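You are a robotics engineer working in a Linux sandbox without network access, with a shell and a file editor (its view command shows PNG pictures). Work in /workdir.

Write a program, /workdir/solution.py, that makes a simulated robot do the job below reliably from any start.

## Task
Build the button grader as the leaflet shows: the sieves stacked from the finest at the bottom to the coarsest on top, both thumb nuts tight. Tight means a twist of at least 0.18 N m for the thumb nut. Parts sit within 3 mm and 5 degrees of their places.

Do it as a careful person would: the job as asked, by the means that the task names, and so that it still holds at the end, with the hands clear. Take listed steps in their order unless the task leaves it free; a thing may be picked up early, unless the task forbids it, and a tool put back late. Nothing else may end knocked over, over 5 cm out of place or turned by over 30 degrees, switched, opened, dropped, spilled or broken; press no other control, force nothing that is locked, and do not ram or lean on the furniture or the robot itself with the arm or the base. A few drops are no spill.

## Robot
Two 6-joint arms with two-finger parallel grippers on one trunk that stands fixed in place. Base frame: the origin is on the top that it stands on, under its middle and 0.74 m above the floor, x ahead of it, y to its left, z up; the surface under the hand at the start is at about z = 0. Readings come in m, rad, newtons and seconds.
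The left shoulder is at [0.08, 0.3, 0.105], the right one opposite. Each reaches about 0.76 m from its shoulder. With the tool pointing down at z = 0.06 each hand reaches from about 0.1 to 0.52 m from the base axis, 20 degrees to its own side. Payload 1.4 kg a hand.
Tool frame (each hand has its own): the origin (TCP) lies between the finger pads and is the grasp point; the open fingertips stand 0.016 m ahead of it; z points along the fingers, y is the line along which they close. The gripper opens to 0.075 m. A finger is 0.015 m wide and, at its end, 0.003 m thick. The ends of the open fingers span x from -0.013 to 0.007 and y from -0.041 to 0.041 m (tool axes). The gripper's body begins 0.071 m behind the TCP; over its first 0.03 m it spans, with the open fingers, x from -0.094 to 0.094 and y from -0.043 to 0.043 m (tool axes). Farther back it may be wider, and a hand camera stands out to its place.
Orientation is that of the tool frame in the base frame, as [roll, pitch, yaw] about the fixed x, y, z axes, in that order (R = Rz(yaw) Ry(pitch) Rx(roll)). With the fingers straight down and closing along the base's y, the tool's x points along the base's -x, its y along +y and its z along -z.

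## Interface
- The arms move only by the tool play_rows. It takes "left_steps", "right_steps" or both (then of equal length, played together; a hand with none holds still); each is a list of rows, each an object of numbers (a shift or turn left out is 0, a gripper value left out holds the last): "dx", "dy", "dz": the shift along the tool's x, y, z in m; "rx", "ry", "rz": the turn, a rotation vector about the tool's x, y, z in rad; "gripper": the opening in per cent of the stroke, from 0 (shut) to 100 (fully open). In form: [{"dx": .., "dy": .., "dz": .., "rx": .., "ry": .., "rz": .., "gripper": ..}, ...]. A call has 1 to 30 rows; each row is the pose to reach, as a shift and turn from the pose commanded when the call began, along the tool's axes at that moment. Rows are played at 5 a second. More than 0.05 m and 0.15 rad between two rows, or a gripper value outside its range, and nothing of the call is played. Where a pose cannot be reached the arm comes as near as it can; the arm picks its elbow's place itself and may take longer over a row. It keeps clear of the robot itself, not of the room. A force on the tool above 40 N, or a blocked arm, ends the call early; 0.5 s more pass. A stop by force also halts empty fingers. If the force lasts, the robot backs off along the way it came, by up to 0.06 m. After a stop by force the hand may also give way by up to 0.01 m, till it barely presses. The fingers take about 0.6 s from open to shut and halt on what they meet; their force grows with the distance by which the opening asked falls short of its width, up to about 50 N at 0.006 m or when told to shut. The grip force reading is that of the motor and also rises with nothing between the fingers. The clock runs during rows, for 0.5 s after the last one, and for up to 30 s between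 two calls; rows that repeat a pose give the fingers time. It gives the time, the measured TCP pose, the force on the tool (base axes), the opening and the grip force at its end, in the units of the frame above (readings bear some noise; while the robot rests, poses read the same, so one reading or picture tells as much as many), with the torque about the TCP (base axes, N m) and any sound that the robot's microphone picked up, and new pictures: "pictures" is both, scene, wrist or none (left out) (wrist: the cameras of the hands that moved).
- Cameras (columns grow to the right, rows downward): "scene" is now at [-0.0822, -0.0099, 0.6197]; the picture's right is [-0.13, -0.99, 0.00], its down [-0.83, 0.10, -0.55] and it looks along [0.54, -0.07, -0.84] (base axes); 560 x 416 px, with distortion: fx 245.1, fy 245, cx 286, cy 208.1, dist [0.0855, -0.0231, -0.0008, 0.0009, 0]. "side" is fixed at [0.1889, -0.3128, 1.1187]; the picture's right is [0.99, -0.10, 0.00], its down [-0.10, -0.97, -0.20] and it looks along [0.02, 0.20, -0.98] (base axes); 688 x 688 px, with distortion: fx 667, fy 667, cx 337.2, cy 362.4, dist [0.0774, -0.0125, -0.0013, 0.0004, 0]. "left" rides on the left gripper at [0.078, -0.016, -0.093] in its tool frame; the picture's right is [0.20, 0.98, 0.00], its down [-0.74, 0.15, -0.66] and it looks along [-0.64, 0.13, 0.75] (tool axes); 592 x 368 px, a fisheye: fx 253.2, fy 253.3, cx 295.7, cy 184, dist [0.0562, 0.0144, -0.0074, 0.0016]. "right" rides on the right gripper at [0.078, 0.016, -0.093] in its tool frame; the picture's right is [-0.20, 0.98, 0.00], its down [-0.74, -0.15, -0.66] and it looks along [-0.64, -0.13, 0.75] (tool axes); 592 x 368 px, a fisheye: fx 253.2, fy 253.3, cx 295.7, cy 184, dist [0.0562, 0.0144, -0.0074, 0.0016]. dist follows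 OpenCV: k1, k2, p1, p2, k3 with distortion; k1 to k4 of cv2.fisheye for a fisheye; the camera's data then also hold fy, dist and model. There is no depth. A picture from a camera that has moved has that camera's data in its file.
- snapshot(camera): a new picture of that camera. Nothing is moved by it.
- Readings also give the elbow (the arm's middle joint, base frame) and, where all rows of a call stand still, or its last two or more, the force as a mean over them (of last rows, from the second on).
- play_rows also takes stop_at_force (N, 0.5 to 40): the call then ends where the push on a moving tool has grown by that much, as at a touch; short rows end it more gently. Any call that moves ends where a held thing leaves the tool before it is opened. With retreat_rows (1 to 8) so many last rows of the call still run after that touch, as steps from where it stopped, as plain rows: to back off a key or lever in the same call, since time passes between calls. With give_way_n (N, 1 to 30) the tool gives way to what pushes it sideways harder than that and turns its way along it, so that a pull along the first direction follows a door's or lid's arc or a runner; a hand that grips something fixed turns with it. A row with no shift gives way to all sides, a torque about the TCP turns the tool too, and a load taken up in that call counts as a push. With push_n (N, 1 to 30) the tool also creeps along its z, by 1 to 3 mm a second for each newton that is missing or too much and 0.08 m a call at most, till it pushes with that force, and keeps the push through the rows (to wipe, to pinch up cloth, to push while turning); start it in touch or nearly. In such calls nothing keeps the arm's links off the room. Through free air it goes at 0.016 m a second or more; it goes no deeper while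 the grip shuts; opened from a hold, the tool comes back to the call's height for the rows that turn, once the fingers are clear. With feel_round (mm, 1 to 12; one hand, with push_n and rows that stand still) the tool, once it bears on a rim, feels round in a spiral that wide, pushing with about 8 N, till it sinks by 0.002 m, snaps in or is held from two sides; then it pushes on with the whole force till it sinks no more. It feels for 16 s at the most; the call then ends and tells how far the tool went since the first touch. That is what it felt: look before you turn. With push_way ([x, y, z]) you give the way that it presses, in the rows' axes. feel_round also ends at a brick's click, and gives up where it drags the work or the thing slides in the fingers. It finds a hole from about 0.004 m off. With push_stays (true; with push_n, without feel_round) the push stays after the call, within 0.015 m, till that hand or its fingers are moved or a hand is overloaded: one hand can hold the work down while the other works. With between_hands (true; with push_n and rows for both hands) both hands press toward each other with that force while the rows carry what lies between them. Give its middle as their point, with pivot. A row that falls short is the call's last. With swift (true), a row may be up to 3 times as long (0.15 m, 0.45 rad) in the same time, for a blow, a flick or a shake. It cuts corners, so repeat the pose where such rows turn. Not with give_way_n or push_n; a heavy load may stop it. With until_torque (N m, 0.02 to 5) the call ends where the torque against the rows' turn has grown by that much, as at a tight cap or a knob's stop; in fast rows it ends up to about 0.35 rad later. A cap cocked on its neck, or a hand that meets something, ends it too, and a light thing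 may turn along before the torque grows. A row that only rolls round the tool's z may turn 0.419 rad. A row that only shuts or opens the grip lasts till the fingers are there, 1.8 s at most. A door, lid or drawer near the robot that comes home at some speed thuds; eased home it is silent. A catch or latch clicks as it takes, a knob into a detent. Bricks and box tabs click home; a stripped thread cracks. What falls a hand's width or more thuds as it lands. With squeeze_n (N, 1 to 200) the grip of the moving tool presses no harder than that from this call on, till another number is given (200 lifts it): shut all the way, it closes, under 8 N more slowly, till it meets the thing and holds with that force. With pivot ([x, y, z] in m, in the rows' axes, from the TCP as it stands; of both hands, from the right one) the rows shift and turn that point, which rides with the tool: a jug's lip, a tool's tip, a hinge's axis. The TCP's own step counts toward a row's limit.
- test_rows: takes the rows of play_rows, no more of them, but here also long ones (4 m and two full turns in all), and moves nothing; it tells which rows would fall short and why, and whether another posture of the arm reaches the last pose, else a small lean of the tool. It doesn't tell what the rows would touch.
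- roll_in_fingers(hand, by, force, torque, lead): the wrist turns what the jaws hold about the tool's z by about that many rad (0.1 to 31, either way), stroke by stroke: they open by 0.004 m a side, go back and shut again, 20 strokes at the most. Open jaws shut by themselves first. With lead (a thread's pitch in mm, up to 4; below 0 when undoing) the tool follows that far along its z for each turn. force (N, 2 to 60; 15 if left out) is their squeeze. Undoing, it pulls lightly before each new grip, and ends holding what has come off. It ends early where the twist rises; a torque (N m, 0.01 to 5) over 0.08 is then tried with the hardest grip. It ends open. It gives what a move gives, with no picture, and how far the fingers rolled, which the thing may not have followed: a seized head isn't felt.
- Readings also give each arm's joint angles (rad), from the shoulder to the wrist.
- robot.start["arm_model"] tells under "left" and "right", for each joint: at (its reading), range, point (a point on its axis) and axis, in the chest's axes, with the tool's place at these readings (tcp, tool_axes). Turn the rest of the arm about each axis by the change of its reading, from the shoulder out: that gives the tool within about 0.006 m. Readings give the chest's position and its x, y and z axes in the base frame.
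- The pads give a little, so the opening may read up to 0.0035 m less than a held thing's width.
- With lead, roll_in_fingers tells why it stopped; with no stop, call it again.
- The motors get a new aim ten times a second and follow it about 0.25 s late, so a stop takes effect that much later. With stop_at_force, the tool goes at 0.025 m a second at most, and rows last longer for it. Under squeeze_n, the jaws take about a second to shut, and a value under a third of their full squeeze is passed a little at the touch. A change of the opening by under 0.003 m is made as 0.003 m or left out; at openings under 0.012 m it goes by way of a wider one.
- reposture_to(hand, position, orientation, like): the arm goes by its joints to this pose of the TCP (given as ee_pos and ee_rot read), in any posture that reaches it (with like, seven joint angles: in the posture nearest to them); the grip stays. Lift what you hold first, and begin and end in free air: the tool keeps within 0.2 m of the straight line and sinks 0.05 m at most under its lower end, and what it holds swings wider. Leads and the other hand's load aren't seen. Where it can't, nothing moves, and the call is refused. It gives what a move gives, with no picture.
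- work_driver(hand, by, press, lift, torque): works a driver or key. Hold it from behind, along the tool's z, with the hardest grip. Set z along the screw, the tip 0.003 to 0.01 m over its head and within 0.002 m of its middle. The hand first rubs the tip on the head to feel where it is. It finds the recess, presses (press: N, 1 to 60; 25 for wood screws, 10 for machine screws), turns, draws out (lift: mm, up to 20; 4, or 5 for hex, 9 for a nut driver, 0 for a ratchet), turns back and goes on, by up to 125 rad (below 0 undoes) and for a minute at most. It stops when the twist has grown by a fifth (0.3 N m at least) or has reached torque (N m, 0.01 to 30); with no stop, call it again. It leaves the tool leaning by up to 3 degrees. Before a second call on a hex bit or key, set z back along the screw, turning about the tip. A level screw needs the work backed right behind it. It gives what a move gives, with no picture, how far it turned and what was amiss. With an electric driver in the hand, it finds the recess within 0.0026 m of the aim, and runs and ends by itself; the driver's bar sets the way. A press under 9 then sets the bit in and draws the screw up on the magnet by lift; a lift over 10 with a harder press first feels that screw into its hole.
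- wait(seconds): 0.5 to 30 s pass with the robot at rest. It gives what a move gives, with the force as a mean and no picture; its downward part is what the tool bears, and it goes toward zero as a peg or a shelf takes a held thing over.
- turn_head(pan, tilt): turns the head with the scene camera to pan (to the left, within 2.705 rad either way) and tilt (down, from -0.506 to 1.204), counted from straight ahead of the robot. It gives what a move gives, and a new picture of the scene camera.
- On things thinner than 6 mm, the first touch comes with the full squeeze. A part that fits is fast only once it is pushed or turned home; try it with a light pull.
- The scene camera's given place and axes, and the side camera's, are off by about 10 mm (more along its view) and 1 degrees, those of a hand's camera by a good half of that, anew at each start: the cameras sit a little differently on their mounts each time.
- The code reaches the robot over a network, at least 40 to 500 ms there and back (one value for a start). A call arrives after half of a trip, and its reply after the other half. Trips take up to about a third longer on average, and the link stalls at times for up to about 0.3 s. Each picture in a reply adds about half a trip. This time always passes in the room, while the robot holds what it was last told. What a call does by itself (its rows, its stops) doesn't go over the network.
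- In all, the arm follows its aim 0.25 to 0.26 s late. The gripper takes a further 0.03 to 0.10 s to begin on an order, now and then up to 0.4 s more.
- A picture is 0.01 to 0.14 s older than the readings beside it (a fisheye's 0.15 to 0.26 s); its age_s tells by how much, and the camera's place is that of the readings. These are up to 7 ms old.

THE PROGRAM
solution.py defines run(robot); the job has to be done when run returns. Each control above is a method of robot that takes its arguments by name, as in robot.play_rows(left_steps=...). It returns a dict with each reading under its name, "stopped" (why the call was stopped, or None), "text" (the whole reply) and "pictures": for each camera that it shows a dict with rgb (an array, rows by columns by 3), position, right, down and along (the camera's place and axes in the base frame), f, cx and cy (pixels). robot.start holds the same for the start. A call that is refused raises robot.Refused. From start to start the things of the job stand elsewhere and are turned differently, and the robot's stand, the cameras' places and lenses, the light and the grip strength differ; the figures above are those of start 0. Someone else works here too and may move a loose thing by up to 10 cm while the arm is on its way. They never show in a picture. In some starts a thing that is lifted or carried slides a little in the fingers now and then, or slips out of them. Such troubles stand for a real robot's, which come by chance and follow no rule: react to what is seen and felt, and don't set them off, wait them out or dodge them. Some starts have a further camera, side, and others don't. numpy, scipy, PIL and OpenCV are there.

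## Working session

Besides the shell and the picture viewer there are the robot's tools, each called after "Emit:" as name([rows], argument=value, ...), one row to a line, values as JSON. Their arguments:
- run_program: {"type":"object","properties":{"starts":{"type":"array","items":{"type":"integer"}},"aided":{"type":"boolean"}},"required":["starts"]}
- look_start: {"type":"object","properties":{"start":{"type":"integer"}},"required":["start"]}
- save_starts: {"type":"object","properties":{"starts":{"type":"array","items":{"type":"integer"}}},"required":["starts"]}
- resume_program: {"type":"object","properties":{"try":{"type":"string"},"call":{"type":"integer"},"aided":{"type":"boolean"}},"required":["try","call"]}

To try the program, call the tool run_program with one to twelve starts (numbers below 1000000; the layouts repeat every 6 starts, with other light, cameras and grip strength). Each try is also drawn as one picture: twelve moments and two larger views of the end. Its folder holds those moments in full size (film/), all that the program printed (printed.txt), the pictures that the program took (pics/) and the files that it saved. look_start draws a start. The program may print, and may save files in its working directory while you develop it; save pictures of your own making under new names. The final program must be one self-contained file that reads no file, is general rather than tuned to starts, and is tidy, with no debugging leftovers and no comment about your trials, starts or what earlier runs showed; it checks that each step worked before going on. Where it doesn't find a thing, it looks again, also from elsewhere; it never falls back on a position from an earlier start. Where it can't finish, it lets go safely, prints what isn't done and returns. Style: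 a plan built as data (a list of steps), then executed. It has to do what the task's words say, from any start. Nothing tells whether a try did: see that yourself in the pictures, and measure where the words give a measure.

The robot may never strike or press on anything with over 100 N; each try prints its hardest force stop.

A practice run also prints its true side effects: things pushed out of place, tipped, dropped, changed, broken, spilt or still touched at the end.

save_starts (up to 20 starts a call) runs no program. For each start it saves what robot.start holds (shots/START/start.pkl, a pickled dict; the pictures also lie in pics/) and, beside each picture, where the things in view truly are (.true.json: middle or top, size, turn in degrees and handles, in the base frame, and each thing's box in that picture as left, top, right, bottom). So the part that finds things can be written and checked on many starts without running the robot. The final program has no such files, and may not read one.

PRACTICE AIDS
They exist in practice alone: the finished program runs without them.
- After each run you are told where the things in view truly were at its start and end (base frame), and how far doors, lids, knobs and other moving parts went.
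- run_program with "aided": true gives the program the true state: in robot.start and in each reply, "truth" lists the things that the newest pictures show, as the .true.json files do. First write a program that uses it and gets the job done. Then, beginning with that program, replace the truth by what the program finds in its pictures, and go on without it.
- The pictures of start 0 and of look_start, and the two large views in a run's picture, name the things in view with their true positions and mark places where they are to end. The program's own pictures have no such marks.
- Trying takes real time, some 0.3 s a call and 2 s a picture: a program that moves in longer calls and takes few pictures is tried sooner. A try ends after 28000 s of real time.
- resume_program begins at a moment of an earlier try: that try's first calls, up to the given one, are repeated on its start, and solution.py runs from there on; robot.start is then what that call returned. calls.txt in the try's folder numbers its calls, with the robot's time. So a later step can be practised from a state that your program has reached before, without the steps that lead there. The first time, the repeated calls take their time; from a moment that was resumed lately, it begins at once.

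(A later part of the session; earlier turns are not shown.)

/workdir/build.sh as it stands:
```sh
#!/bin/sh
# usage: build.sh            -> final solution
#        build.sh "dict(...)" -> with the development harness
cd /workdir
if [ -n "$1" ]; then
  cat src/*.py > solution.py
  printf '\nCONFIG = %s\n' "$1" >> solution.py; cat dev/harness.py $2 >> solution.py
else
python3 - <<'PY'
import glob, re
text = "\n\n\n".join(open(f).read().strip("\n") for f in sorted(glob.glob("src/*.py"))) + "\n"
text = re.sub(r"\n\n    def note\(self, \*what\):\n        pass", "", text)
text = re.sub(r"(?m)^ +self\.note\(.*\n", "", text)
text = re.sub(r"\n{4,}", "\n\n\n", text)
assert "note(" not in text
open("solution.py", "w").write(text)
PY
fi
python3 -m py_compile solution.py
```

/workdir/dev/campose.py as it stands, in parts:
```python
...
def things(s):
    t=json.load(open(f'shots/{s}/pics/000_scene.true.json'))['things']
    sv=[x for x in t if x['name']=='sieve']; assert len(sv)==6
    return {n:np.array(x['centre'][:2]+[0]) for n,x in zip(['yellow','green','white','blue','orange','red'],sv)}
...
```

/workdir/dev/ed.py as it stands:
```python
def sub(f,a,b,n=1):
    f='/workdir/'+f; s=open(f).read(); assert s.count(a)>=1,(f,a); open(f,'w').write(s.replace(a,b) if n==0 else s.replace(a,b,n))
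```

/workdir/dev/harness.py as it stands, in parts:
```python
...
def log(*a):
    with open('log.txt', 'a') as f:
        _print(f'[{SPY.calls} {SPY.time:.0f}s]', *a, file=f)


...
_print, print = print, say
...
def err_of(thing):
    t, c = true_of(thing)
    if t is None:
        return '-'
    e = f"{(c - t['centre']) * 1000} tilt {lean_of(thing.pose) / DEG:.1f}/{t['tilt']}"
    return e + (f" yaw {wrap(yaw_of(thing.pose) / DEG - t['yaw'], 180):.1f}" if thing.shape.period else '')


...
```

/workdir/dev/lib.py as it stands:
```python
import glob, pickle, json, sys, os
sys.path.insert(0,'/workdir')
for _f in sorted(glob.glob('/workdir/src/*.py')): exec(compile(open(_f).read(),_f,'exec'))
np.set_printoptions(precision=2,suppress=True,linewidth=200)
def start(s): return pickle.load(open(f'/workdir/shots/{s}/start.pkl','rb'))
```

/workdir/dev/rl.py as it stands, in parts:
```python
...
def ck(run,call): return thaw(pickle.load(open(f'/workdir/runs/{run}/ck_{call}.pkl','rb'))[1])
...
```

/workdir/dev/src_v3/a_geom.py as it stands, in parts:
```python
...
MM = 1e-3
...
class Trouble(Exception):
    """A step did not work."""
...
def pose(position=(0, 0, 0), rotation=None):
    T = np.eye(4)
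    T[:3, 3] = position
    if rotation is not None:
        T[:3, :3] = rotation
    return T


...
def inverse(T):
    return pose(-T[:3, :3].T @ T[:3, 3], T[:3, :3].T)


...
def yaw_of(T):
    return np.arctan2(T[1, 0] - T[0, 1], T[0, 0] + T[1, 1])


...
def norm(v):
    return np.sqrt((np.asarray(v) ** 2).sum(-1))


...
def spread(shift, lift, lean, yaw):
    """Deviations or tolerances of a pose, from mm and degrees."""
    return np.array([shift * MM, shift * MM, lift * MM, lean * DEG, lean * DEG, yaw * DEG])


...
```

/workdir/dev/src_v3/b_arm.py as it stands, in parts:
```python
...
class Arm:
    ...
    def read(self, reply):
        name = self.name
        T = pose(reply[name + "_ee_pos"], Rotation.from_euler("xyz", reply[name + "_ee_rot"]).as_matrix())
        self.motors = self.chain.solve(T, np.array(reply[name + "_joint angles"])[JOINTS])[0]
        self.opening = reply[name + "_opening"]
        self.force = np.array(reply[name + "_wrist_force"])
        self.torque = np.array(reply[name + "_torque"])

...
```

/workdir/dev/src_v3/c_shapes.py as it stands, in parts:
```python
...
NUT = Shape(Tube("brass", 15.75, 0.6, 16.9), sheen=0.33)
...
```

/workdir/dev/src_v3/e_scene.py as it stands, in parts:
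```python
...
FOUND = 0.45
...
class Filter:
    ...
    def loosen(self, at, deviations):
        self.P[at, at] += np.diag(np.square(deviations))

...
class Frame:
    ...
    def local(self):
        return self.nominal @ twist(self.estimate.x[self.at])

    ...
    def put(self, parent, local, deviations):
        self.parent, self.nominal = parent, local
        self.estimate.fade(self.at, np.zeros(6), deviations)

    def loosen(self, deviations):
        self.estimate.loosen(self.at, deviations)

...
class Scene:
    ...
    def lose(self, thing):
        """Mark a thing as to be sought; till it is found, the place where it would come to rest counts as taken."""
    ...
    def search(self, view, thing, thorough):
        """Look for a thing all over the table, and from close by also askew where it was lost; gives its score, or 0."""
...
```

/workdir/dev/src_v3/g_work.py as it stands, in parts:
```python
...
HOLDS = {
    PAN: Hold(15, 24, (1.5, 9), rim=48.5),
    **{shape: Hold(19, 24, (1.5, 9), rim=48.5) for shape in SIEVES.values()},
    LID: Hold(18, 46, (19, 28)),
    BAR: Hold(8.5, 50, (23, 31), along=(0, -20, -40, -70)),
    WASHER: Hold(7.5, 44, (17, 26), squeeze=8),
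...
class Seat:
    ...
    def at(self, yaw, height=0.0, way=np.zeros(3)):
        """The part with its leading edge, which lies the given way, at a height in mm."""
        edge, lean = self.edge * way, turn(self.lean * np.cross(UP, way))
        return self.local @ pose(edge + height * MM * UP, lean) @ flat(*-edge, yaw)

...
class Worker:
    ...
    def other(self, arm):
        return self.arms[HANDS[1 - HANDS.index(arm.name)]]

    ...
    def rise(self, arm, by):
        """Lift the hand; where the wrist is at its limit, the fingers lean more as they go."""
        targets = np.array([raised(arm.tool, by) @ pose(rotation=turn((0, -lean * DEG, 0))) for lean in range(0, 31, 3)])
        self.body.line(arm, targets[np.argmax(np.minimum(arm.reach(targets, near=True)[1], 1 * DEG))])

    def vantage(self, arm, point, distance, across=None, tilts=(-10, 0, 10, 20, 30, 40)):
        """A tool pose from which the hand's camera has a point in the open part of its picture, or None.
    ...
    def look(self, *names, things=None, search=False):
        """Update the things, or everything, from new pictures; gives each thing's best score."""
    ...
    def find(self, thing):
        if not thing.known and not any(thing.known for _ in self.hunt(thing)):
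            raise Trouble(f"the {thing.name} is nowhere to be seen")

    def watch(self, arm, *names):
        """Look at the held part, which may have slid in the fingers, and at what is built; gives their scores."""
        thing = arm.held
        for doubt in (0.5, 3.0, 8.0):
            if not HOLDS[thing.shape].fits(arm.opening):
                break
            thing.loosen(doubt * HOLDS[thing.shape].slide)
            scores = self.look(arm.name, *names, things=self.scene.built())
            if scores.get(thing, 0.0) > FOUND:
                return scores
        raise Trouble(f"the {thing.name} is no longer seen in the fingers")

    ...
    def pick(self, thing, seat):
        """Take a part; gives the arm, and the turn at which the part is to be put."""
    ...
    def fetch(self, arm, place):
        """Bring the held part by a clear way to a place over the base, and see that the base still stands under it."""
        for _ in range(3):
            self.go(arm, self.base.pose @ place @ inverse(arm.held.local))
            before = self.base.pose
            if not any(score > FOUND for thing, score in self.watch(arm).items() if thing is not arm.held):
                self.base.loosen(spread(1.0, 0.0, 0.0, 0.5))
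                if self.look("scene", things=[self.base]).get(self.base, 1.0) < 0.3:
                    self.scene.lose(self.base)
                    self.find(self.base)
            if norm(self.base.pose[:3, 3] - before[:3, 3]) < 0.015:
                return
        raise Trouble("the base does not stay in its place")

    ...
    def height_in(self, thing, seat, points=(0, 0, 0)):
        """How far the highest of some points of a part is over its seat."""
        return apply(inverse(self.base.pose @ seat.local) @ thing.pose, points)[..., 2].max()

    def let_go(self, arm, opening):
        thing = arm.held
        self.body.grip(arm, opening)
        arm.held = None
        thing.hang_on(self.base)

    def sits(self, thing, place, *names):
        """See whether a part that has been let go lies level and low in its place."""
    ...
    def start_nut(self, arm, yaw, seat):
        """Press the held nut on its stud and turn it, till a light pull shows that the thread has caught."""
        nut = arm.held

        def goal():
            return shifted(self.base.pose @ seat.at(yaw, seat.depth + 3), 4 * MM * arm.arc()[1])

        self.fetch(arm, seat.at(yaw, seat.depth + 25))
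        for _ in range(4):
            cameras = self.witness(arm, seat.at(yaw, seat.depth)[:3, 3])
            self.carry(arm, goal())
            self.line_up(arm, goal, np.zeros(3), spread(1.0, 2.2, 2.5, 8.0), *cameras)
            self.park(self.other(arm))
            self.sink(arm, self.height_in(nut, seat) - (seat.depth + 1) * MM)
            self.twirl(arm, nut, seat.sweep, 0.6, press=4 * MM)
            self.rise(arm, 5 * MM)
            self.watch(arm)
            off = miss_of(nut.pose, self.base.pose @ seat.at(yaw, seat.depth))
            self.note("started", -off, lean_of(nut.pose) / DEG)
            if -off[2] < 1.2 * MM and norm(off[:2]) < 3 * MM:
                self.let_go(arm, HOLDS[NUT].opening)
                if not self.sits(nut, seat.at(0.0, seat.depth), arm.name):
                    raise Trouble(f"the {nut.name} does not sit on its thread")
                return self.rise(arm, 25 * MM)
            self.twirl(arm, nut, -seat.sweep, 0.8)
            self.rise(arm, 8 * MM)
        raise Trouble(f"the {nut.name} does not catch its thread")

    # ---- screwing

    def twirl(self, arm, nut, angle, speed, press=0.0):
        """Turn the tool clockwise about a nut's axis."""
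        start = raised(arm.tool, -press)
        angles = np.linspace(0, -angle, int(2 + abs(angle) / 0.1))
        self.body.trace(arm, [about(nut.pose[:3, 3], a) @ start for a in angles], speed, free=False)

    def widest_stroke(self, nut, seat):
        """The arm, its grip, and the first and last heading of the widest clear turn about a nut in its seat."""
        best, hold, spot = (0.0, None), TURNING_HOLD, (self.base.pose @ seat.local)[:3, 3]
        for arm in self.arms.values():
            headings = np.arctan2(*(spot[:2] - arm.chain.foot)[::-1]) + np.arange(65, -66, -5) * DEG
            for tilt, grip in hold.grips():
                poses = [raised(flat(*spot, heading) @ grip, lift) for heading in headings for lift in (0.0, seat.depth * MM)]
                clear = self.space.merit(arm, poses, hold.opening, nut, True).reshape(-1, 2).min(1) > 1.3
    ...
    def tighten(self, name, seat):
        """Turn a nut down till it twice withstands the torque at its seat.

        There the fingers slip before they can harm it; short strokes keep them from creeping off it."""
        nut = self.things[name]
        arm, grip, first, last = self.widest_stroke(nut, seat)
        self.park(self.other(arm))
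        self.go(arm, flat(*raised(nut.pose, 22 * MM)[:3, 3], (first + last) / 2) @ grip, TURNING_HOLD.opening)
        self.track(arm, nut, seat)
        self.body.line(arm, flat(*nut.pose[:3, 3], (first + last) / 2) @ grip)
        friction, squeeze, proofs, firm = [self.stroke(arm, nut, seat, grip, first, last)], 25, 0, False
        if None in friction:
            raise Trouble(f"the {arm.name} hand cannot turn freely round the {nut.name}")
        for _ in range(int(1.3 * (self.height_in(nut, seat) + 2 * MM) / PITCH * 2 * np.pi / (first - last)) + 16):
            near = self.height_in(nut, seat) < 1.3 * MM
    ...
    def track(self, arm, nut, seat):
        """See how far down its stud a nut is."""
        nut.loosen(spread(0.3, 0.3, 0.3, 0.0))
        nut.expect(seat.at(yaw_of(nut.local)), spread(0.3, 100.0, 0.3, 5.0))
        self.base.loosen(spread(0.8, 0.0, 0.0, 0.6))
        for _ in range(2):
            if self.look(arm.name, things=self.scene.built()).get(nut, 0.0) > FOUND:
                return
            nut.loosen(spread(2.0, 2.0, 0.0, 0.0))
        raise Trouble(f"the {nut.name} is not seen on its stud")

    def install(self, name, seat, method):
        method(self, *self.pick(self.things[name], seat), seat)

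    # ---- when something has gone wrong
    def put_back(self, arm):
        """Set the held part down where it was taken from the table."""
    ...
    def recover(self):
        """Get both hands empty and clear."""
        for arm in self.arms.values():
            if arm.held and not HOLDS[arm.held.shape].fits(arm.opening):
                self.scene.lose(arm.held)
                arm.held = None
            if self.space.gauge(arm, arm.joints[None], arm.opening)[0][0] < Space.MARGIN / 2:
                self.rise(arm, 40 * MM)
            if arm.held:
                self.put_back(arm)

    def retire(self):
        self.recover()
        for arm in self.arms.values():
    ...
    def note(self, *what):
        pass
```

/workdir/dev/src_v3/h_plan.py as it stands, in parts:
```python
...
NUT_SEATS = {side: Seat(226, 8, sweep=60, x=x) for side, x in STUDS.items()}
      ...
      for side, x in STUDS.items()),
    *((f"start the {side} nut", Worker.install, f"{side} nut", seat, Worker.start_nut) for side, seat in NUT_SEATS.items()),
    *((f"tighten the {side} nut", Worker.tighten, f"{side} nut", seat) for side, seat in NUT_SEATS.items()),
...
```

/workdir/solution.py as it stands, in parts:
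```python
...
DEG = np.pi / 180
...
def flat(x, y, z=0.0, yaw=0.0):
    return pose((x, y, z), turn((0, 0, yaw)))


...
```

```bash
cd /workdir && for f in runs/03[36]_*/log.txt; do grep -A4 "started" $f | grep "sits" | sed "s|^|$(echo $f | cut -d/ -f2) |"; done; grep -A8 "started" runs/033_start51/log.txt | cut -c1-220; cat src/f_space.py | sed -n 1,162p
```

```text
033_start36 [538 875s]    sits [-0.4 -0.0 -0.5] 2.47 0.15 0.92
033_start36 [580 949s]    sits [-0.3 -1.0 -0.5] 1.67 -0.03 1.0
033_start46 [525 814s]    sits [ 0.3  0.1 -0.5] 0.81 -0.32 1.0
033_start46 [575 891s]    sits [0.0 0.5 0.1] 1.07 0.36 1.0
033_start49 [518 812s]    sits [0.5 0.2 0.1] 0.79 0.33 0.96
033_start49 [565 892s]    sits [-0.0 -1.2 -0.4] 1.94 0.18 0.96
033_start50 [536 920s]    sits [ 0.3  0.3 -0.5] 0.75 -0.27 1.0
033_start50 [610 1035s]    sits [-0.4  0.0 -0.6] 1.3 -0.2 0.96
033_start51 [510 996s]    sits [ 0.7  0.2 -0.7] 1.12 -0.44 0.92
033_start51 [555 1095s]    sits [-0.4 -0.5 -0.4] 1.28 -0.04 0.96
033_start52 [589 888s]    sits [-0.4  0.1  0.6] 1.59 1.05 0.96
033_start52 [649 975s]    sits [-0.1  1.1  0.1] 1.12 0.39 1.0
033_start53 [639 1079s]    sits [ 0.9  0.6 -0.5] 1.04 -0.19 1.0
033_start53 [679 1158s]    sits [0.2 1.0 0.8] 1.52 1.2 1.0
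033_start54 [492 944s]    sits [-0.3  0.2 -0.7] 1.36 -0.28 1.0
033_start54 [539 1036s]    sits [-0.2 -0.8 -0.3] 1.89 0.19 0.96
033_start55 [502 805s]    sits [ 0.6 -0.4 -0.4] 1.36 -0.02 1.0
033_start55 [544 882s]    sits [-0.3 -0.4 -0.0] 1.46 0.35 1.0
033_start56 [499 861s]    sits [-0.3  0.3 -0.7] 1.79 -0.18 1.0
033_start56 [545 943s]    sits [-0.0  0.6  0.1] 1.47 0.5 1.0
033_start57 [511 875s]    sits [ 0.5  0.2 -0.6] 0.67 -0.44 0.97
033_start57 [551 955s]    sits [-0.3 -1.6 -0.4] 1.79 0.08 1.0
036_start6575 [521 972s]    sits [ 0.1 -0.0 -0.7] 0.37 -0.61 0.96
036_start6575 [561 1055s]    sits [0.1 0.7 0.6] 1.48 0.97 1.0
036_start92003 [541 998s]    sits [-0.6 -0.5 -0.9] 0.45 -0.79 0.96
036_start92003 [581 1078s]    sits [-0.2 -0.5 -0.5] 0.97 -0.24 1.0
[507 991s]    started [  0.1   0.3  -2.1   2.2   0.9 -58.8] 2.25
[510 996s]    look left base:0.84 yellow sieve:0.55 blue sieve:0.49 red sieve:0.59 left nut:0.92 | base [ 4.2 -8.2  0.5] tilt 0.1/0 yaw -1.7; left nut [ 6.3 -7.5 -1.2] tilt 1.2/0;
[510 996s]    sits [ 0.7  0.2 -0.7] 1.12 -0.44 0.92
[511 999s] STEP 15 start the right nut t=999 pics=138 cpu=102 real=2708
[511 999s]    chose 5.27 right 140.0 [-8.1  0.0 18.4  0.0  0.0  0.0]
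[515 1011s]    look right right nut:1.00 | base [ 4.2 -8.2  0.5] tilt 0.1/0 yaw -1.7; right nut [-14.5  -9.4  -0.6] tilt 0.0/0;
[518 1015s]    look right right nut:1.00 | base [ 4.2 -8.2  0.5] tilt 0.1/0 yaw -1.7; right nut [-14.3  -8.8  -0.6] tilt 0.0/0;
[521 1019s]    look right right nut:0.92 | base [ 4.2 -8.2  0.5] tilt 0.1/0 yaw -1.7; right nut [-14.3  -7.7  -0.6] tilt 0.0/0;
[530 1034s]    look right right nut:1.00 | right nut [-12.1  -7.3  -0.3] tilt 1.4/1; base [ 4.2 -8.2  0.5] tilt 0.1/0 yaw -1.7;
--
[552 1090s]    started [  1.2  -0.6  -1.4  -1.3   0.6 -60.6] 1.38
[555 1095s]    look right base:0.94 orange sieve:0.46 red sieve:0.54 right nut:0.96 | base [ 4.0 -7.5  0.5] tilt 0.1/0 yaw -1.9; right nut [ 1.1 -7.6 -0.7] tilt 1.2/0;
[555 1095s]    sits [-0.4 -0.5 -0.4] 1.28 -0.04 0.96
[556 1098s] STEP 16 tighten the left nut t=1098 pics=150 cpu=112 real=3039
[556 1098s]    stroke right 40.0 113.89 3.89
[559 1103s]    look right base:1.00 left nut:0.96 | base [ 4.2 -7.8  0.5] tilt 0.1/0 yaw -1.8; left nut [ 7.6 -8.0 -0.6] tilt 0.1/0;
[559 1103s]    nut true [0.239, 0.017, 0.243] 166.0 base [0.235, -0.069, 0.118] -93.0
[563 1111s]    look right base:0.90 left nut:1.00 | base [ 2.2 -9.2  0.5] tilt 0.1/0 yaw -2.2; left nut [ 6.6 -9.3 -0.8] tilt 0.2/0;
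[563 1111s]    nut true [0.239, 0.017, 0.243] 166.0 base [0.235, -0.069, 0.118] -93.0
# ---------------------------------------------------------------- keeping clear

FINGER_BALLS = np.array([(x, thick / 2, z, r) for z, thick, r, xs in (
    (13, 3, 3, (-1.5, 4)), (7, 4, 3.5, (-8, -2, 4)), (-2, 6, 4.5, (-16, -7, 3)), (-13, 8, 5.5, (-26, -17, -8, 2)),
    (-27, 13, 8, (-36, -25, -13, -1)), (-43, 20, 11, (-55, -38, -21, -4)), (-61, 25, 13, (-84, -65, -46, -26, -6)))
    for x in xs]) * MM
GRIPPER_BALLS = np.array([(x, y, -82, 14) for x in (-83, -58, -31, -5) for y in (-30, 0, 30)]
                         + [(-44, 0, z, 31) for z in (-112, -137, -162, -187)] + [(-82, 0, -102, 16)]
                         + [(x, -x / 6, -124, 9) for x in (-5, 13, 31, 49, 67)] + [(92, -16, -117, 21)]) * MM
ARM_BALLS = slice(0, 21)
LEVERS = np.array([0.35, 0.35, 0.3, 0.2, 0.2, 0.1])
LEAFLET_SIDE = 0.42


def arm_balls(chain):
    """Balls round an arm's links at its reference posture: the link of each, its centre and its radius."""
    foot, shoulder, elbow, wrist, swivel, _ = chain.points
    forearm, pitch, ahead = unit(wrist - elbow), chain.axes[2], chain.axes[4]
    crook = elbow + 0.06 * (0.24 * forearm + 0.97 * np.cross(forearm, pitch))
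    return ([(0, foot * (1, 1, 0) + 0.03 * UP, 0.05), (0, shoulder, 0.055)]
            + [(1, p, 0.037) for p in between(shoulder, elbow, 7)[1:-1]] + [(1, elbow, 0.055)]
            + [(2, p, 0.036) for p in between(crook, wrist, 9)[:-1]] + [(2, wrist, 0.042)]
            + [(3, (wrist + swivel) / 2, 0.036), (3, swivel + 0.01 * ahead, 0.036), (3, swivel + 0.036 * ahead, 0.038),
               (4, swivel - 0.04 * ahead, 0.036)])


def balls(arm, q, opening):
    """Centres of the balls round an arm and its hand, for each posture, and their radii."""
    links, centres, radii = map(np.array, zip(*arm_balls(arm.chain)))
    finger = FINGER_BALLS + (0, opening / 2, 0, 0)
    hand = np.vstack([finger, finger * (1, -1, 1, 1), GRIPPER_BALLS * (1, arm.side, 1, 1)])
    links = np.r_[links, np.full(len(hand), 5)]
    centres = np.vstack([centres, apply(arm.chain.tool, hand[:, :3])])
    frames = arm.chain.links(q)[:, links]
    return np.einsum("nkab,kb->nka", frames[..., :3, :3], centres) + frames[..., :3, 3], np.r_[radii, hand[:, 3]]


class Space:
    """Tells how near an arm comes to anything, and finds ways round."""

    MARGIN = 20 * MM
    WALL_X = 0.7
    POLE = [((0.0, 0.0, 0.0), 0.055)] + [(p, 0.04) for p in between((0, 0, 0.05), (-0.07, 0, 0.65), 14)]

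    def __init__(self, scene):
        self.scene = scene
        self.random = np.random.default_rng(0)

    def body(self, arm, q, opening):
        """The balls round an arm and round what it holds."""
        centres, radii = balls(arm, q, opening)
        if arm.held:
            points = apply(arm.held.local, arm.held.shape.corners[::1 + len(arm.held.shape.corners) // 90])
            T = arm.chain.forward(np.atleast_2d(q))
            centres = np.hstack([centres, np.einsum("nab,kb->nka", T[:, :3, :3], points) + T[:, None, :3, 3]])
            radii = np.r_[radii, np.full(len(points), 3 * MM)]
        return centres, radii

    def gauge(self, arm, q, opening, ignore=None, alone=False):
        """For each posture: the least gap to anything, and how far out the arm leans toward the leaflet's side.

        At a part that is to be gripped, the fingertips may come close to the table or plate under it."""
        centres, radii = balls(arm, q, opening) if ignore else self.body(arm, q, opening)
        centres, radii = centres[:, 2:], radii[2:]
        x, z, tips = centres[..., 0], centres[..., 2], self.MARGIN * (radii < 6 * MM) * bool(ignore)
        gaps = np.minimum(z + tips, self.WALL_X - x)
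        for thing in self.scene.placed():
            if thing is not ignore and not isinstance(thing.parent, Hand):
                local = apply(inverse(thing.pose), centres)
                if ignore and ignore.propped and thing is self.scene.base:
                    local[..., 2] += tips * (z < 30 * MM)
                near = (norm(local[..., :2]) < thing.shape.radius + 0.09) & (local[..., 2] < thing.shape.height + 0.09)
                gaps[near] = np.minimum(gaps[near], thing.shape.distance(local[near]))
        fixed = [np.r_[centre, radius] for centre, radius in self.POLE]
        for hand in self.scene.hands.values():
            if hand.arm is not arm:
                others, sizes = self.body(hand.arm, hand.arm.rest if alone else hand.arm.joints, hand.arm.opening)
                some = (sizes > 8 * MM) | (np.arange(len(sizes)) % 4 == 0)
                fixed += list(np.c_[others[0], np.maximum(sizes, 12 * MM) + 12 * MM][some])
        fixed = np.array(fixed)
        gaps = np.minimum(gaps, (cdist(centres.reshape(-1, 3), fixed[:, :3]) - fixed[:, 3]).min(1).reshape(gaps.shape))
        outer = np.s_[:, ARM_BALLS.stop - 2:]
        to_foot = np.hypot(norm(centres[outer][..., :2] - arm.chain.foot), np.maximum(z[outer] - 0.11, 0)) - 0.055
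        to_upper_arm = norm(centres[outer][:, :, None] - centres[:, None, :4]).min(2) - 0.04
        gaps[outer] = np.min([gaps[outer], to_foot, to_upper_arm], axis=0)
        return (gaps - radii).min(1), np.where(z - radii < 0.29, x + radii - 0.6 * z, 0).max(1)

    def sprouts(self, arm, nodes, goals):
        """A short step from each posture: toward its goal, upward, or by chance, mostly without turning the tool."""
        count = len(nodes)
        kind = self.random.uniform(size=(count, 1))
        way = unit(self.random.normal(size=(count, 3)) + 6 * UP * (kind < 0.45))
        shift = way * self.random.uniform(0.015, 0.05, (count, 1))
        spin = self.random.normal(0, (0.05, 0.05, 0.15), (count, 3)) * (self.random.uniform(size=(count, 1)) < 0.5)
        steps = np.linalg.solve(arm.chain.jacobian(nodes)[1], np.hstack([shift, spin])[..., None])[..., 0]
        steps = np.where(kind < 0.2, goals - nodes, steps)
        steps = steps / np.maximum(1, norm(steps * LEVERS) / 0.07)[:, None]
        return np.clip(nodes + steps, np.minimum(nodes, arm.chain.low + arm.error + 4 * DEG),
                       np.maximum(nodes, arm.chain.high + arm.error - 4 * DEG))

    def route(self, arm, goal, opening):
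        """A joint path from where the arm is to a posture, with as wide a margin as can be had."""
        for rounds, margin in ((16, self.MARGIN), (30, 0.7 * self.MARGIN), (60, 0.5 * self.MARGIN)):
            path = self.search(arm, np.array([arm.joints, goal]), opening, rounds, margin)
            if path:
                return path
        raise Trouble(f"there is no clear way for the {arm.name} hand")

    def search(self, arm, ends, opening, rounds, margin):
        """Grow a tree of free postures from each end till the two can be joined."""
        gaps, leans = self.gauge(arm, ends, opening)

        def free(q):
            gap, lean = self.gauge(arm, q, opening)
            needed = np.minimum(gaps - 2 * MM, 0.7 * margin) + 0.05 * cdist(q * LEVERS, ends * LEVERS)
            return (gap > np.minimum(margin, needed.min(1))) & (lean < max(LEAFLET_SIDE, leans.max() + 0.01))

        def passable(a, b):
            way = between(a, b, int(3 + norm((a - b) * LEVERS) / 0.012))
            return free(way[2::4]).all() and free(way).all()

        def shortened(path):
            if len(path) == 1:
                return []
            far = next(k for k in range(len(path) - 1, 0, -1) if k == 1 or passable(path[0], path[k]))
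            return [path[far]] + shortened(path[far:])

        def branch(k):
            return [nodes[k]] + (branch(parents[k]) if k > 1 else [])

        nodes, parents, sides, tries = ends, np.arange(2), np.arange(2), np.zeros(2)
        for _ in range(rounds):
            apart = cdist(nodes * LEVERS, nodes * LEVERS) + 9 * (sides[:, None] == sides)
            for _ in range(min(4, len(nodes) - 1)):
                a, b = np.unravel_index((apart * (1 + tries[:, None] + tries)).argmin(), apart.shape)
                if passable(nodes[a], nodes[b]):
                    return shortened((branch(a)[::-1] + branch(b))[::1 - 2 * sides[a]])
                tries[[a, b]] += 1
            places = arm.chain.forward(nodes)[:, :3, 3]
            chance = np.exp(-apart.min(1) / 0.15) / (cdist(places, places) < 0.03).sum(1) ** 3.0
            picks = self.random.choice(len(nodes), 40, p=chance / np.bincount(sides, chance)[sides] / 2)
            new = self.sprouts(arm, nodes[picks], nodes[apart[picks].argmin(1)])
            for share in (1.0, 0.33, 0.67):
                sound = free(share * new + (1 - share) * nodes[picks]) if len(new) else slice(None)
                picks, new = picks[sound], new[sound]
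            nodes, parents, sides = np.vstack([nodes, new]), np.r_[parents, picks], np.r_[sides, sides[picks]]
            tries = np.r_[tries, np.zeros(len(new))]
        return None

    def merit(self, arm, poses, opening, ignore=None, alone=False, outmost=LEAFLET_SIDE):
        """How good tool poses are for working: at most 2, and below 0 where the arm cannot be."""
        if not len(poses):
            return np.zeros(0)
        q, room = arm.reach(np.array(poses))
        merit, able = np.full(len(q), -1.0), room > 2.5 * DEG
        if able.any():
            gap, lean = self.gauge(arm, q[able], opening, ignore, alone)
            worth = np.sqrt(np.clip(gap / self.MARGIN, 0, 1)) + np.sqrt(np.minimum(room[able] / (15 * DEG), 1))
            merit[able] = np.where(gap > 3 * MM, worth / (1 + np.maximum(lean - outmost, 0) / 0.03), -1.0)
        return merit
```

```bash
cd /workdir && python3 - <<'E'
import sys; sys.path.insert(0,'dev')
from ed import sub
f='src/g_work.py'
sub(f,'''    def watch(self, arm, *names):
''','''    def check_base(self, least):
        """See from the head that the base fits its place with at least this score, or else seek it."""
        self.base.loosen(spread(1.0, 0.0, 0.0, 0.5))
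        if self.look("scene", things=[self.base]).get(self.base, 1.0) < least:
            self.scene.lose(self.base)
            self.find(self.base)

    def watch(self, arm, *names):
''')
sub(f,'''                self.base.loosen(spread(1.0, 0.0, 0.0, 0.5))
                if self.look("scene", things=[self.base]).get(self.base, 1.0) < 0.3:
                    self.scene.lose(self.base)
                    self.find(self.base)
            if norm''','''                self.check_base(0.3)
            if norm''')
sub(f,'''            if -off[2] < 1.2 * MM and norm(off[:2]) < 3 * MM:
                self.let_go(arm, HOLDS[NUT].opening)
                if not self.sits(nut, seat.at(0.0, seat.depth), arm.name):
                    raise Trouble(f"the {nut.name} does not sit on its thread")
                return self.rise(arm, 25 * MM)
''','''            if -off[2] < 1.8 * MM and norm(off[:2]) < 5 * MM:
                self.let_go(arm, HOLDS[NUT].opening)
                nut.put(self.base, seat.at(yaw_of(nut.local), seat.depth), spread(0.3, 0.5, 0.3, 0.0))
                self.track(arm, nut, seat)
                return self.rise(arm, 25 * MM)
''')
sub(f,'''        raise Trouble(f"the {nut.name} does not catch its thread")

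''','''        raise Trouble(f"the {nut.name} does not catch its thread")

    def install(self, name, seat, method):
        method(self, *self.pick(self.things[name], seat), seat)

    def mount(self, name, seat):
        """Start a nut on its stud unless it is found there: to lift one that has caught would drag the grader."""
        nut = self.things[name]
        self.find(nut)
        place = seat.at(0.0, np.clip(self.height_in(nut, seat) / MM, 0.0, seat.depth))
        self.note("mount", (nut.pose - self.base.pose @ place)[:3, 3] / MM, place[2, 3] / MM)
        if norm((nut.pose - self.base.pose @ place)[:3, 3]) > 20 * MM:
            self.install(name, seat, Worker.start_nut)
        elif nut.parent is not self.base:
            nut.put(self.base, place, spread(0.3, 3.0, 0.3, 0.0))

''')
sub(f,'''        raise Trouble(f"the {nut.name} is not seen on its stud")

    def install(self, name, seat, method):
        method(self, *self.pick(self.things[name], seat), seat)
''','''        self.scene.lose(nut)
        raise Trouble(f"the {nut.name} is not seen on its stud")
''')
sub(f,'''        nut = self.things[name]
        arm, grip, first, last = self.widest_stroke(nut, seat)
''','''        self.mount(name, seat)
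        nut = self.things[name]
        arm, grip, first, last = self.widest_stroke(nut, seat)
''')
sub(f,'''        """Get both hands empty and clear."""
''','''        """Get both hands empty and clear; a part that had to be put back may have shifted the base."""
''')
sub(f,'''                self.put_back(arm)

    def retire''','''                self.put_back(arm)
                self.check_base(FOUND)

    def retire''')
sub('src/h_plan.py','''    *((f"start the {side} nut", Worker.install, f"{side} nut", seat, Worker.start_nut) for side, seat in NUT_SEATS.items()),''',
'''    *((f"start the {side} nut", Worker.mount, f"{side} nut", seat) for side, seat in NUT_SEATS.items()),''')
E
diff dev/src_v3/g_work.py src/g_work.py | head -90; cat dev/vis.py | head -40; grep -n "def spread" -A5 src/a_geom.py; grep -n "^NUT\|^WASHER\|^BAR\|^BASE" -A3 src/c_shapes.py
```

```text
179a180,186
>     def check_base(self, least):
>         """See from the head that the base fits its place with at least this score, or else seek it."""
>         self.base.loosen(spread(1.0, 0.0, 0.0, 0.5))
>         if self.look("scene", things=[self.base]).get(self.base, 1.0) < least:
>             self.scene.lose(self.base)
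>             self.find(self.base)
> 
312,315c319
<                 self.base.loosen(spread(1.0, 0.0, 0.0, 0.5))
<                 if self.look("scene", things=[self.base]).get(self.base, 1.0) < 0.3:
<                     self.scene.lose(self.base)
<                     self.find(self.base)
---
>                 self.check_base(0.3)
446c450
<             if -off[2] < 1.2 * MM and norm(off[:2]) < 3 * MM:
---
>             if -off[2] < 1.8 * MM and norm(off[:2]) < 5 * MM:
448,449c452,453
<                 if not self.sits(nut, seat.at(0.0, seat.depth), arm.name):
<                     raise Trouble(f"the {nut.name} does not sit on its thread")
---
>                 nut.put(self.base, seat.at(yaw_of(nut.local), seat.depth), spread(0.3, 0.5, 0.3, 0.0))
>                 self.track(arm, nut, seat)
454a459,472
>     def install(self, name, seat, method):
>         method(self, *self.pick(self.things[name], seat), seat)
> 
>     def mount(self, name, seat):
>         """Start a nut on its stud unless it is found there: to lift one that has caught would drag the grader."""
>         nut = self.things[name]
>         self.find(nut)
>         place = seat.at(0.0, np.clip(self.height_in(nut, seat) / MM, 0.0, seat.depth))
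>         self.note("mount", (nut.pose - self.base.pose @ place)[:3, 3] / MM, place[2, 3] / MM)
>         if norm((nut.pose - self.base.pose @ place)[:3, 3]) > 20 * MM:
>             self.install(name, seat, Worker.start_nut)
>         elif nut.parent is not self.base:
>             nut.put(self.base, place, spread(0.3, 3.0, 0.3, 0.0))
> 
514a533
>         self.mount(name, seat)
557a577
>         self.scene.lose(nut)
560,562d579
<     def install(self, name, seat, method):
<         method(self, *self.pick(self.things[name], seat), seat)
< 
586c603
<         """Get both hands empty and clear."""
---
>         """Get both hands empty and clear; a part that had to be put back may have shifted the base."""
594a612
>                 self.check_base(FOUND)
from lib import *
from mont import mont
TRUE={'grader base':['base'],'catch pan':['pan'],'sieve':list(SIEVES)+list(FINE_TO_COARSE),'grader lid':['lid'],'clamp bar':['bar'],'rubber washer':['washer 1','washer 2'],'thumb nut':['nut 1','nut 2']}
def truth_of(things):
    out={}; n={}
    for t in things:
        if t['name'] in TRUE:
            k=n.get(t['name'],0); n[t['name']]=k+1; out[TRUE[t['name']][k]]=t
    return out
def true_pose(t): return flat(t['centre'][0],t['centre'][1],t['foot_top_z'][0],t['yaw']*DEG)
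def errs(scene,tr):
    o={}
    for t in scene.known():
        c=apply(t.pose,UP*t.shape.height/2)
        o[t.name]=min([(c-v['centre'])*1000 for k,v in tr.items() if k.split()[0]==t.name.split()[-1]],key=norm,default=np.zeros(3))
    return o
def overlay(scene,view,rgb,zoom=2,mask=True,things=None,gamma=1.0):
    im=(255*(rgb[...,::-1]/255)**gamma).astype(np.uint8); im=cv2.resize(im,None,fx=zoom,fy=zoom,interpolation=cv2.INTER_CUBIC)
    if mask:
        c,_=cv2.findContours(cv2.resize(view.clear,None,fx=zoom,fy=zoom,interpolation=cv2.INTER_NEAREST),cv2.RETR_LIST,cv2.CHAIN_APPROX_NONE); cv2.drawContours(im,c,-1,(255,0,255),1)
    for t in things or scene.known():
        tr=Trace(view,t,scene.in_front(view,t) if isinstance(t,Thing) else [])
        if len(tr.pixels)==0: continue
        off,ok=view.edges(tr.pixels,tr.normals,tr.marks,2.0); ok=((ok>0)&(np.abs(off)<1.2)).any(1)
        for p,k,m in zip(tr.pixels,ok,tr.marks[:,7]): cv2.circle(im,tuple(np.round((p+0.5)*zoom-0.5).astype(int).tolist()),1,((255,255,0) if m==1 else (0,255,0)) if k else (0,0,255),-1)
    return im
def fresh(st):
    arms={h:Arm(h,st) for h in HANDS}; return arms,Scene(arms)
123:def spread(shift, lift, lean, yaw):
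124-    """Deviations or tolerances of a pose, from mm and degrees."""
125-    return np.array([shift * MM, shift * MM, lift * MM, lean * DEG, lean * DEG, yaw * DEG])
126-
127-
128-def miss_of(T, target, point=(0, 0, 0)):
140:BASE = Shape(Slab("moss", 214.2, 127.6, 0, 8.3), Tube("moss", 54.6, 4, 13.5, inner=52.1, crisp=True),
141-             *(Tube("steel", 7.0, 0, SHOULDER, x=x) for x in (-POST_X, POST_X)),
142-             *(Tube("steel", 3.8, SHOULDER, STUD_TOP - 0.5, x=x) for x in (-POST_X, POST_X)), period=np.pi)
143-PAN = Shape(Tube("grey", 49.8, 0.5, 25.2, inner=47.1, crisp=True), Tube("grey", 47.1, 0.5, 3), Tube("grey", 10, 0.5, 3))
--
145:BAR = Shape(Slab("wood", 207.6, 27.3, 0, 13.9), period=np.pi)
146:WASHER = Shape(Tube("black", 11.4, 0.2, 9.6, crisp=True))
147:NUT = Shape(Tube("brass", 15.75, 0.6, 16.9), sheen=0.33)
148-SIEVES = {f"{tint} sieve": Shape(Tube(tint, 49.8, 5.9, 29.5, inner=46.8, crisp=True), Tube(tint, 45.8, 0, 6, inner=42.9))
149-          for tint in FINE_TO_COARSE}
150-
```

```bash
cd /workdir && python3 - <<'E'
import sys; sys.path.insert(0,'dev')
from ed import sub
sub('src/g_work.py','''            self.scene.lose(self.base)
            self.find(self.base)

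    def watch''','''            self.scene.lose(self.base)
            self.look("scene", search=True)
            self.find(self.base)

    def watch''')
E
ls runs/036_start6575/film runs/037_start73/film; ls runs/036_start6575 | tr '\n' ' '; grep -c "look scene" runs/033*/log.txt; grep -h "look scene" runs/033*/log.txt | cut -c1-200 | awk 'NR<40' | grep -v "^\[2[0-9] "; python3 -c "
import cv2,glob
for f in sorted(glob.glob('runs/036_start6575/film/*'))[-3:]: print(f, getattr(cv2.imread(f),'shape',None))"
```

```text
runs/036_start6575/film:
00_0s.png
01_50s.png
02_97s.png
03_168s.png
04_264s.png
05_414s.png
06_681s.png
07_841s.png
08_1043s.png
09_1286s.png
10_1586s.png
11_1930s.png

runs/037_start73/film:
00_0s.png
01_44s.png
02_127s.png
03_207s.png
04_320s.png
05_492s.png
06_753s.png
07_934s.png
08_1154s.png
09_1433s.png
10_1958s.png
11_2181s.png
calls.txt ck_0.pkl ck_107.pkl ck_144.pkl ck_16.pkl ck_178.pkl ck_209.pkl ck_244.pkl ck_280.pkl ck_314.pkl ck_362.pkl ck_38.pkl ck_438.pkl ck_482.pkl ck_522.pkl ck_562.pkl ck_69.pkl ck_724.pkl ck_8.pkl ck_891.pkl ck_892.pkl film film.png log.txt looks.pkl pics printed.txt solution.py trail.pkl runs/033_start36/log.txt:1
runs/033_start46/log.txt:1
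runs/033_start48/log.txt:1
runs/033_start49/log.txt:1
runs/033_start50/log.txt:1
runs/033_start51/log.txt:1
runs/033_start52/log.txt:1
runs/033_start53/log.txt:1
runs/033_start54/log.txt:1
runs/033_start55/log.txt:1
runs/033_start56/log.txt:1
runs/033_start57/log.txt:1
[19 28s]    look scene base:0.79 | base [2.9 0.3 0.3] tilt 0.0/0 yaw 0.4;
[19 26s]    look scene base:0.86 | base [ 3.4 -5.1  0.3] tilt 0.0/0 yaw -0.1;
[19 32s]    look scene base:0.82 | base [ 6.0 10.7  0.3] tilt 0.0/0 yaw 0.9;
[19 26s]    look scene base:0.87 | base [-0.8 -0.3  0.3] tilt 0.0/0 yaw -0.3;
[19 29s]    look scene base:0.84 | base [ -4.6 -12.7   0.3] tilt 0.0/0 yaw -1.3;
[19 33s]    look scene base:0.85 | base [ -8.8 -13.0   0.3] tilt 0.0/0 yaw -0.7;
[19 26s]    look scene base:0.87 | base [-1.7 -0.2  0.3] tilt 0.0/0 yaw 0.5;
[19 30s]    look scene base:0.84 | base [ 1.4 -9.3  0.3] tilt 0.0/0 yaw -0.2;
[19 32s]    look scene base:0.82 | base [-1.0  1.8  0.3] tilt 0.0/0 yaw 0.6;
[19 27s]    look scene base:0.83 | base [0.6 3.3 0.3] tilt 0.0/0 yaw -0.8;
[19 28s]    look scene base:0.82 right washer:0.00 | base [13.4 -2.7  0.3] tilt 0.0/0 yaw 0.2;
[19 28s]    look scene base:0.78 | base [ 8.4 -4.2  0.3] tilt 0.0/0 yaw -1.6;
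runs/036_start6575/film/09_1286s.png (400, 640, 3)
runs/036_start6575/film/10_1586s.png (400, 640, 3)
runs/036_start6575/film/11_1930s.png (400, 640, 3)
```

```bash
cd /workdir && cat > dev/inj.py <<'E'


# ---------------- forced faults
DONE, FLAG = set(), []


def once(key):
    new = key not in DONE
    DONE.add(key)
    return new


def pick2(self, thing, *a, _pick=Worker.pick):
    out = _pick(self, thing, *a)
    if thing.name in ('blue sieve', 'left washer', 'right nut') and once(thing.name):
        FLAG[:] = [thing.name] if thing.name == 'right nut' else []
        raise Trouble('FORCED put-back')
    return out


def check2(self, least, _check=Worker.check_base):
    if FLAG:
        FLAG.clear()
        rng = np.random.default_rng(int(1e6 * abs(np.sum(SPY.start['left_ee_pos']))))
        yaw, size, way = rng.choice([0, 8, -20, 20]), rng.choice([8, 20, 45]), rng.uniform(0, 6.28)
        self.base.nominal = self.base.nominal @ flat(size * MM * np.cos(way), size * MM * np.sin(way), 0, yaw * DEG)
        log('FORCED base error', yaw, size, way)
    _check(self, least)
    log('CHECKED base', self.base.known, err_of(self.base))


def track2(self, arm, nut, seat, _track=Worker.track):
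    h = self.height_in(nut, seat) / MM
    if nut.name == 'left nut' and (once('a') or h < 5 and once('b') or h < 0.8 and once('c')):
        self.scene.lose(nut)
        raise Trouble(f'FORCED nut not seen at {h:.1f}')
    _track(self, arm, nut, seat)


Worker.pick, Worker.check_base, Worker.track = pick2, check2, track2
E
./build.sh "dict(last=17)" dev/inj.py && tail -5 solution.py
```

```text
        raise Trouble(f'FORCED nut not seen at {h:.1f}')
    _track(self, arm, nut, seat)


Worker.pick, Worker.check_base, Worker.track = pick2, check2, track2
```

```bash
cd /workdir/dev && python3 - <<'E'
from rl import *
import lib
w=ck('036_start6575',562)
seat=NUT_SEATS['left']; nut=w.things['left nut']
calls=[]
w.install=lambda *a: calls.append(a)
w.mount('left nut',seat); print(calls, nut.parent is w.base, nut.local[:3,3])
w.scene.lose(nut); print('lost at',(inverse(w.base.pose)@nut.pose)[:3,3])
nut.known=True; w.mount('left nut',seat); print(calls, nut.parent is w.base, nut.local[:3,3])
w=ck('036_start6575',482); w.install=lambda *a: calls.append(a); w.mount('left nut',seat); print(calls)
# can a camera be brought to see a lost nut on its stud?
for run,c in (('036_start6575',562),('036_start92003',None),('033_start46',None),('033_start50',None)):
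    import re
    if c is None: c=int(re.search(r'\[(\d+) \d+s\] STEP 16',open(f'/workdir/runs/{run}/log.txt').read())[1])
    for name in ('left nut','right nut'):
        w=ck(run,c); nut=w.things[name]; w.scene.lose(nut)
        out=[]
        for arm in w.arms.values():
            o=w.other(arm); 
            T=w.vantage(arm,nut.pose[:3,3],0.22)
            if T is not None:
                away=(T@arm.mount)[:3,3]-nut.pose[:3,3]; out.append((arm.name,np.round(away,2),norm(away)<min(.3,4*away[2])))
            else: out.append((arm.name,None))
        print(run,name,out)
E
```

```text
[] True [ 0.1 -0.0  0.2]
lost at [ 0.1 -0.0  0.2]
[] True [0.1 0.0 0.2]
[('left nut', <lib.Seat object at 0x7f362e1e9010>, <function Worker.start_nut at 0x7f362e24ba60>)]
036_start6575 left nut [('left', array([-0.1,  0.2,  0.1]), np.True_), ('right', array([-0.1, -0.2,  0.1]), np.True_)]
036_start6575 right nut [('left', None), ('right', array([-0.2, -0.1,  0.1]), np.True_)]
036_start92003 left nut [('left', array([-0.1,  0.1,  0.1]), np.True_), ('right', array([-0.1, -0.2,  0.1]), np.True_)]
036_start92003 right nut [('left', None), ('right', array([-0.2, -0.1,  0.1]), np.True_)]
033_start46 left nut [('left', array([-0.2,  0.1,  0.1]), np.True_), ('right', array([-0.1, -0.2,  0.1]), np.True_)]
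033_start46 right nut [('left', None), ('right', array([-0.1, -0.1,  0.1]), np.True_)]
033_start50 left nut [('left', array([-0.1,  0.1,  0.1]), np.True_), ('right', array([-0.1, -0.2,  0.1]), np.True_)]
033_start50 right nut [('left', None), ('right', array([-0.2, -0.1,  0.1]), np.True_)]
```

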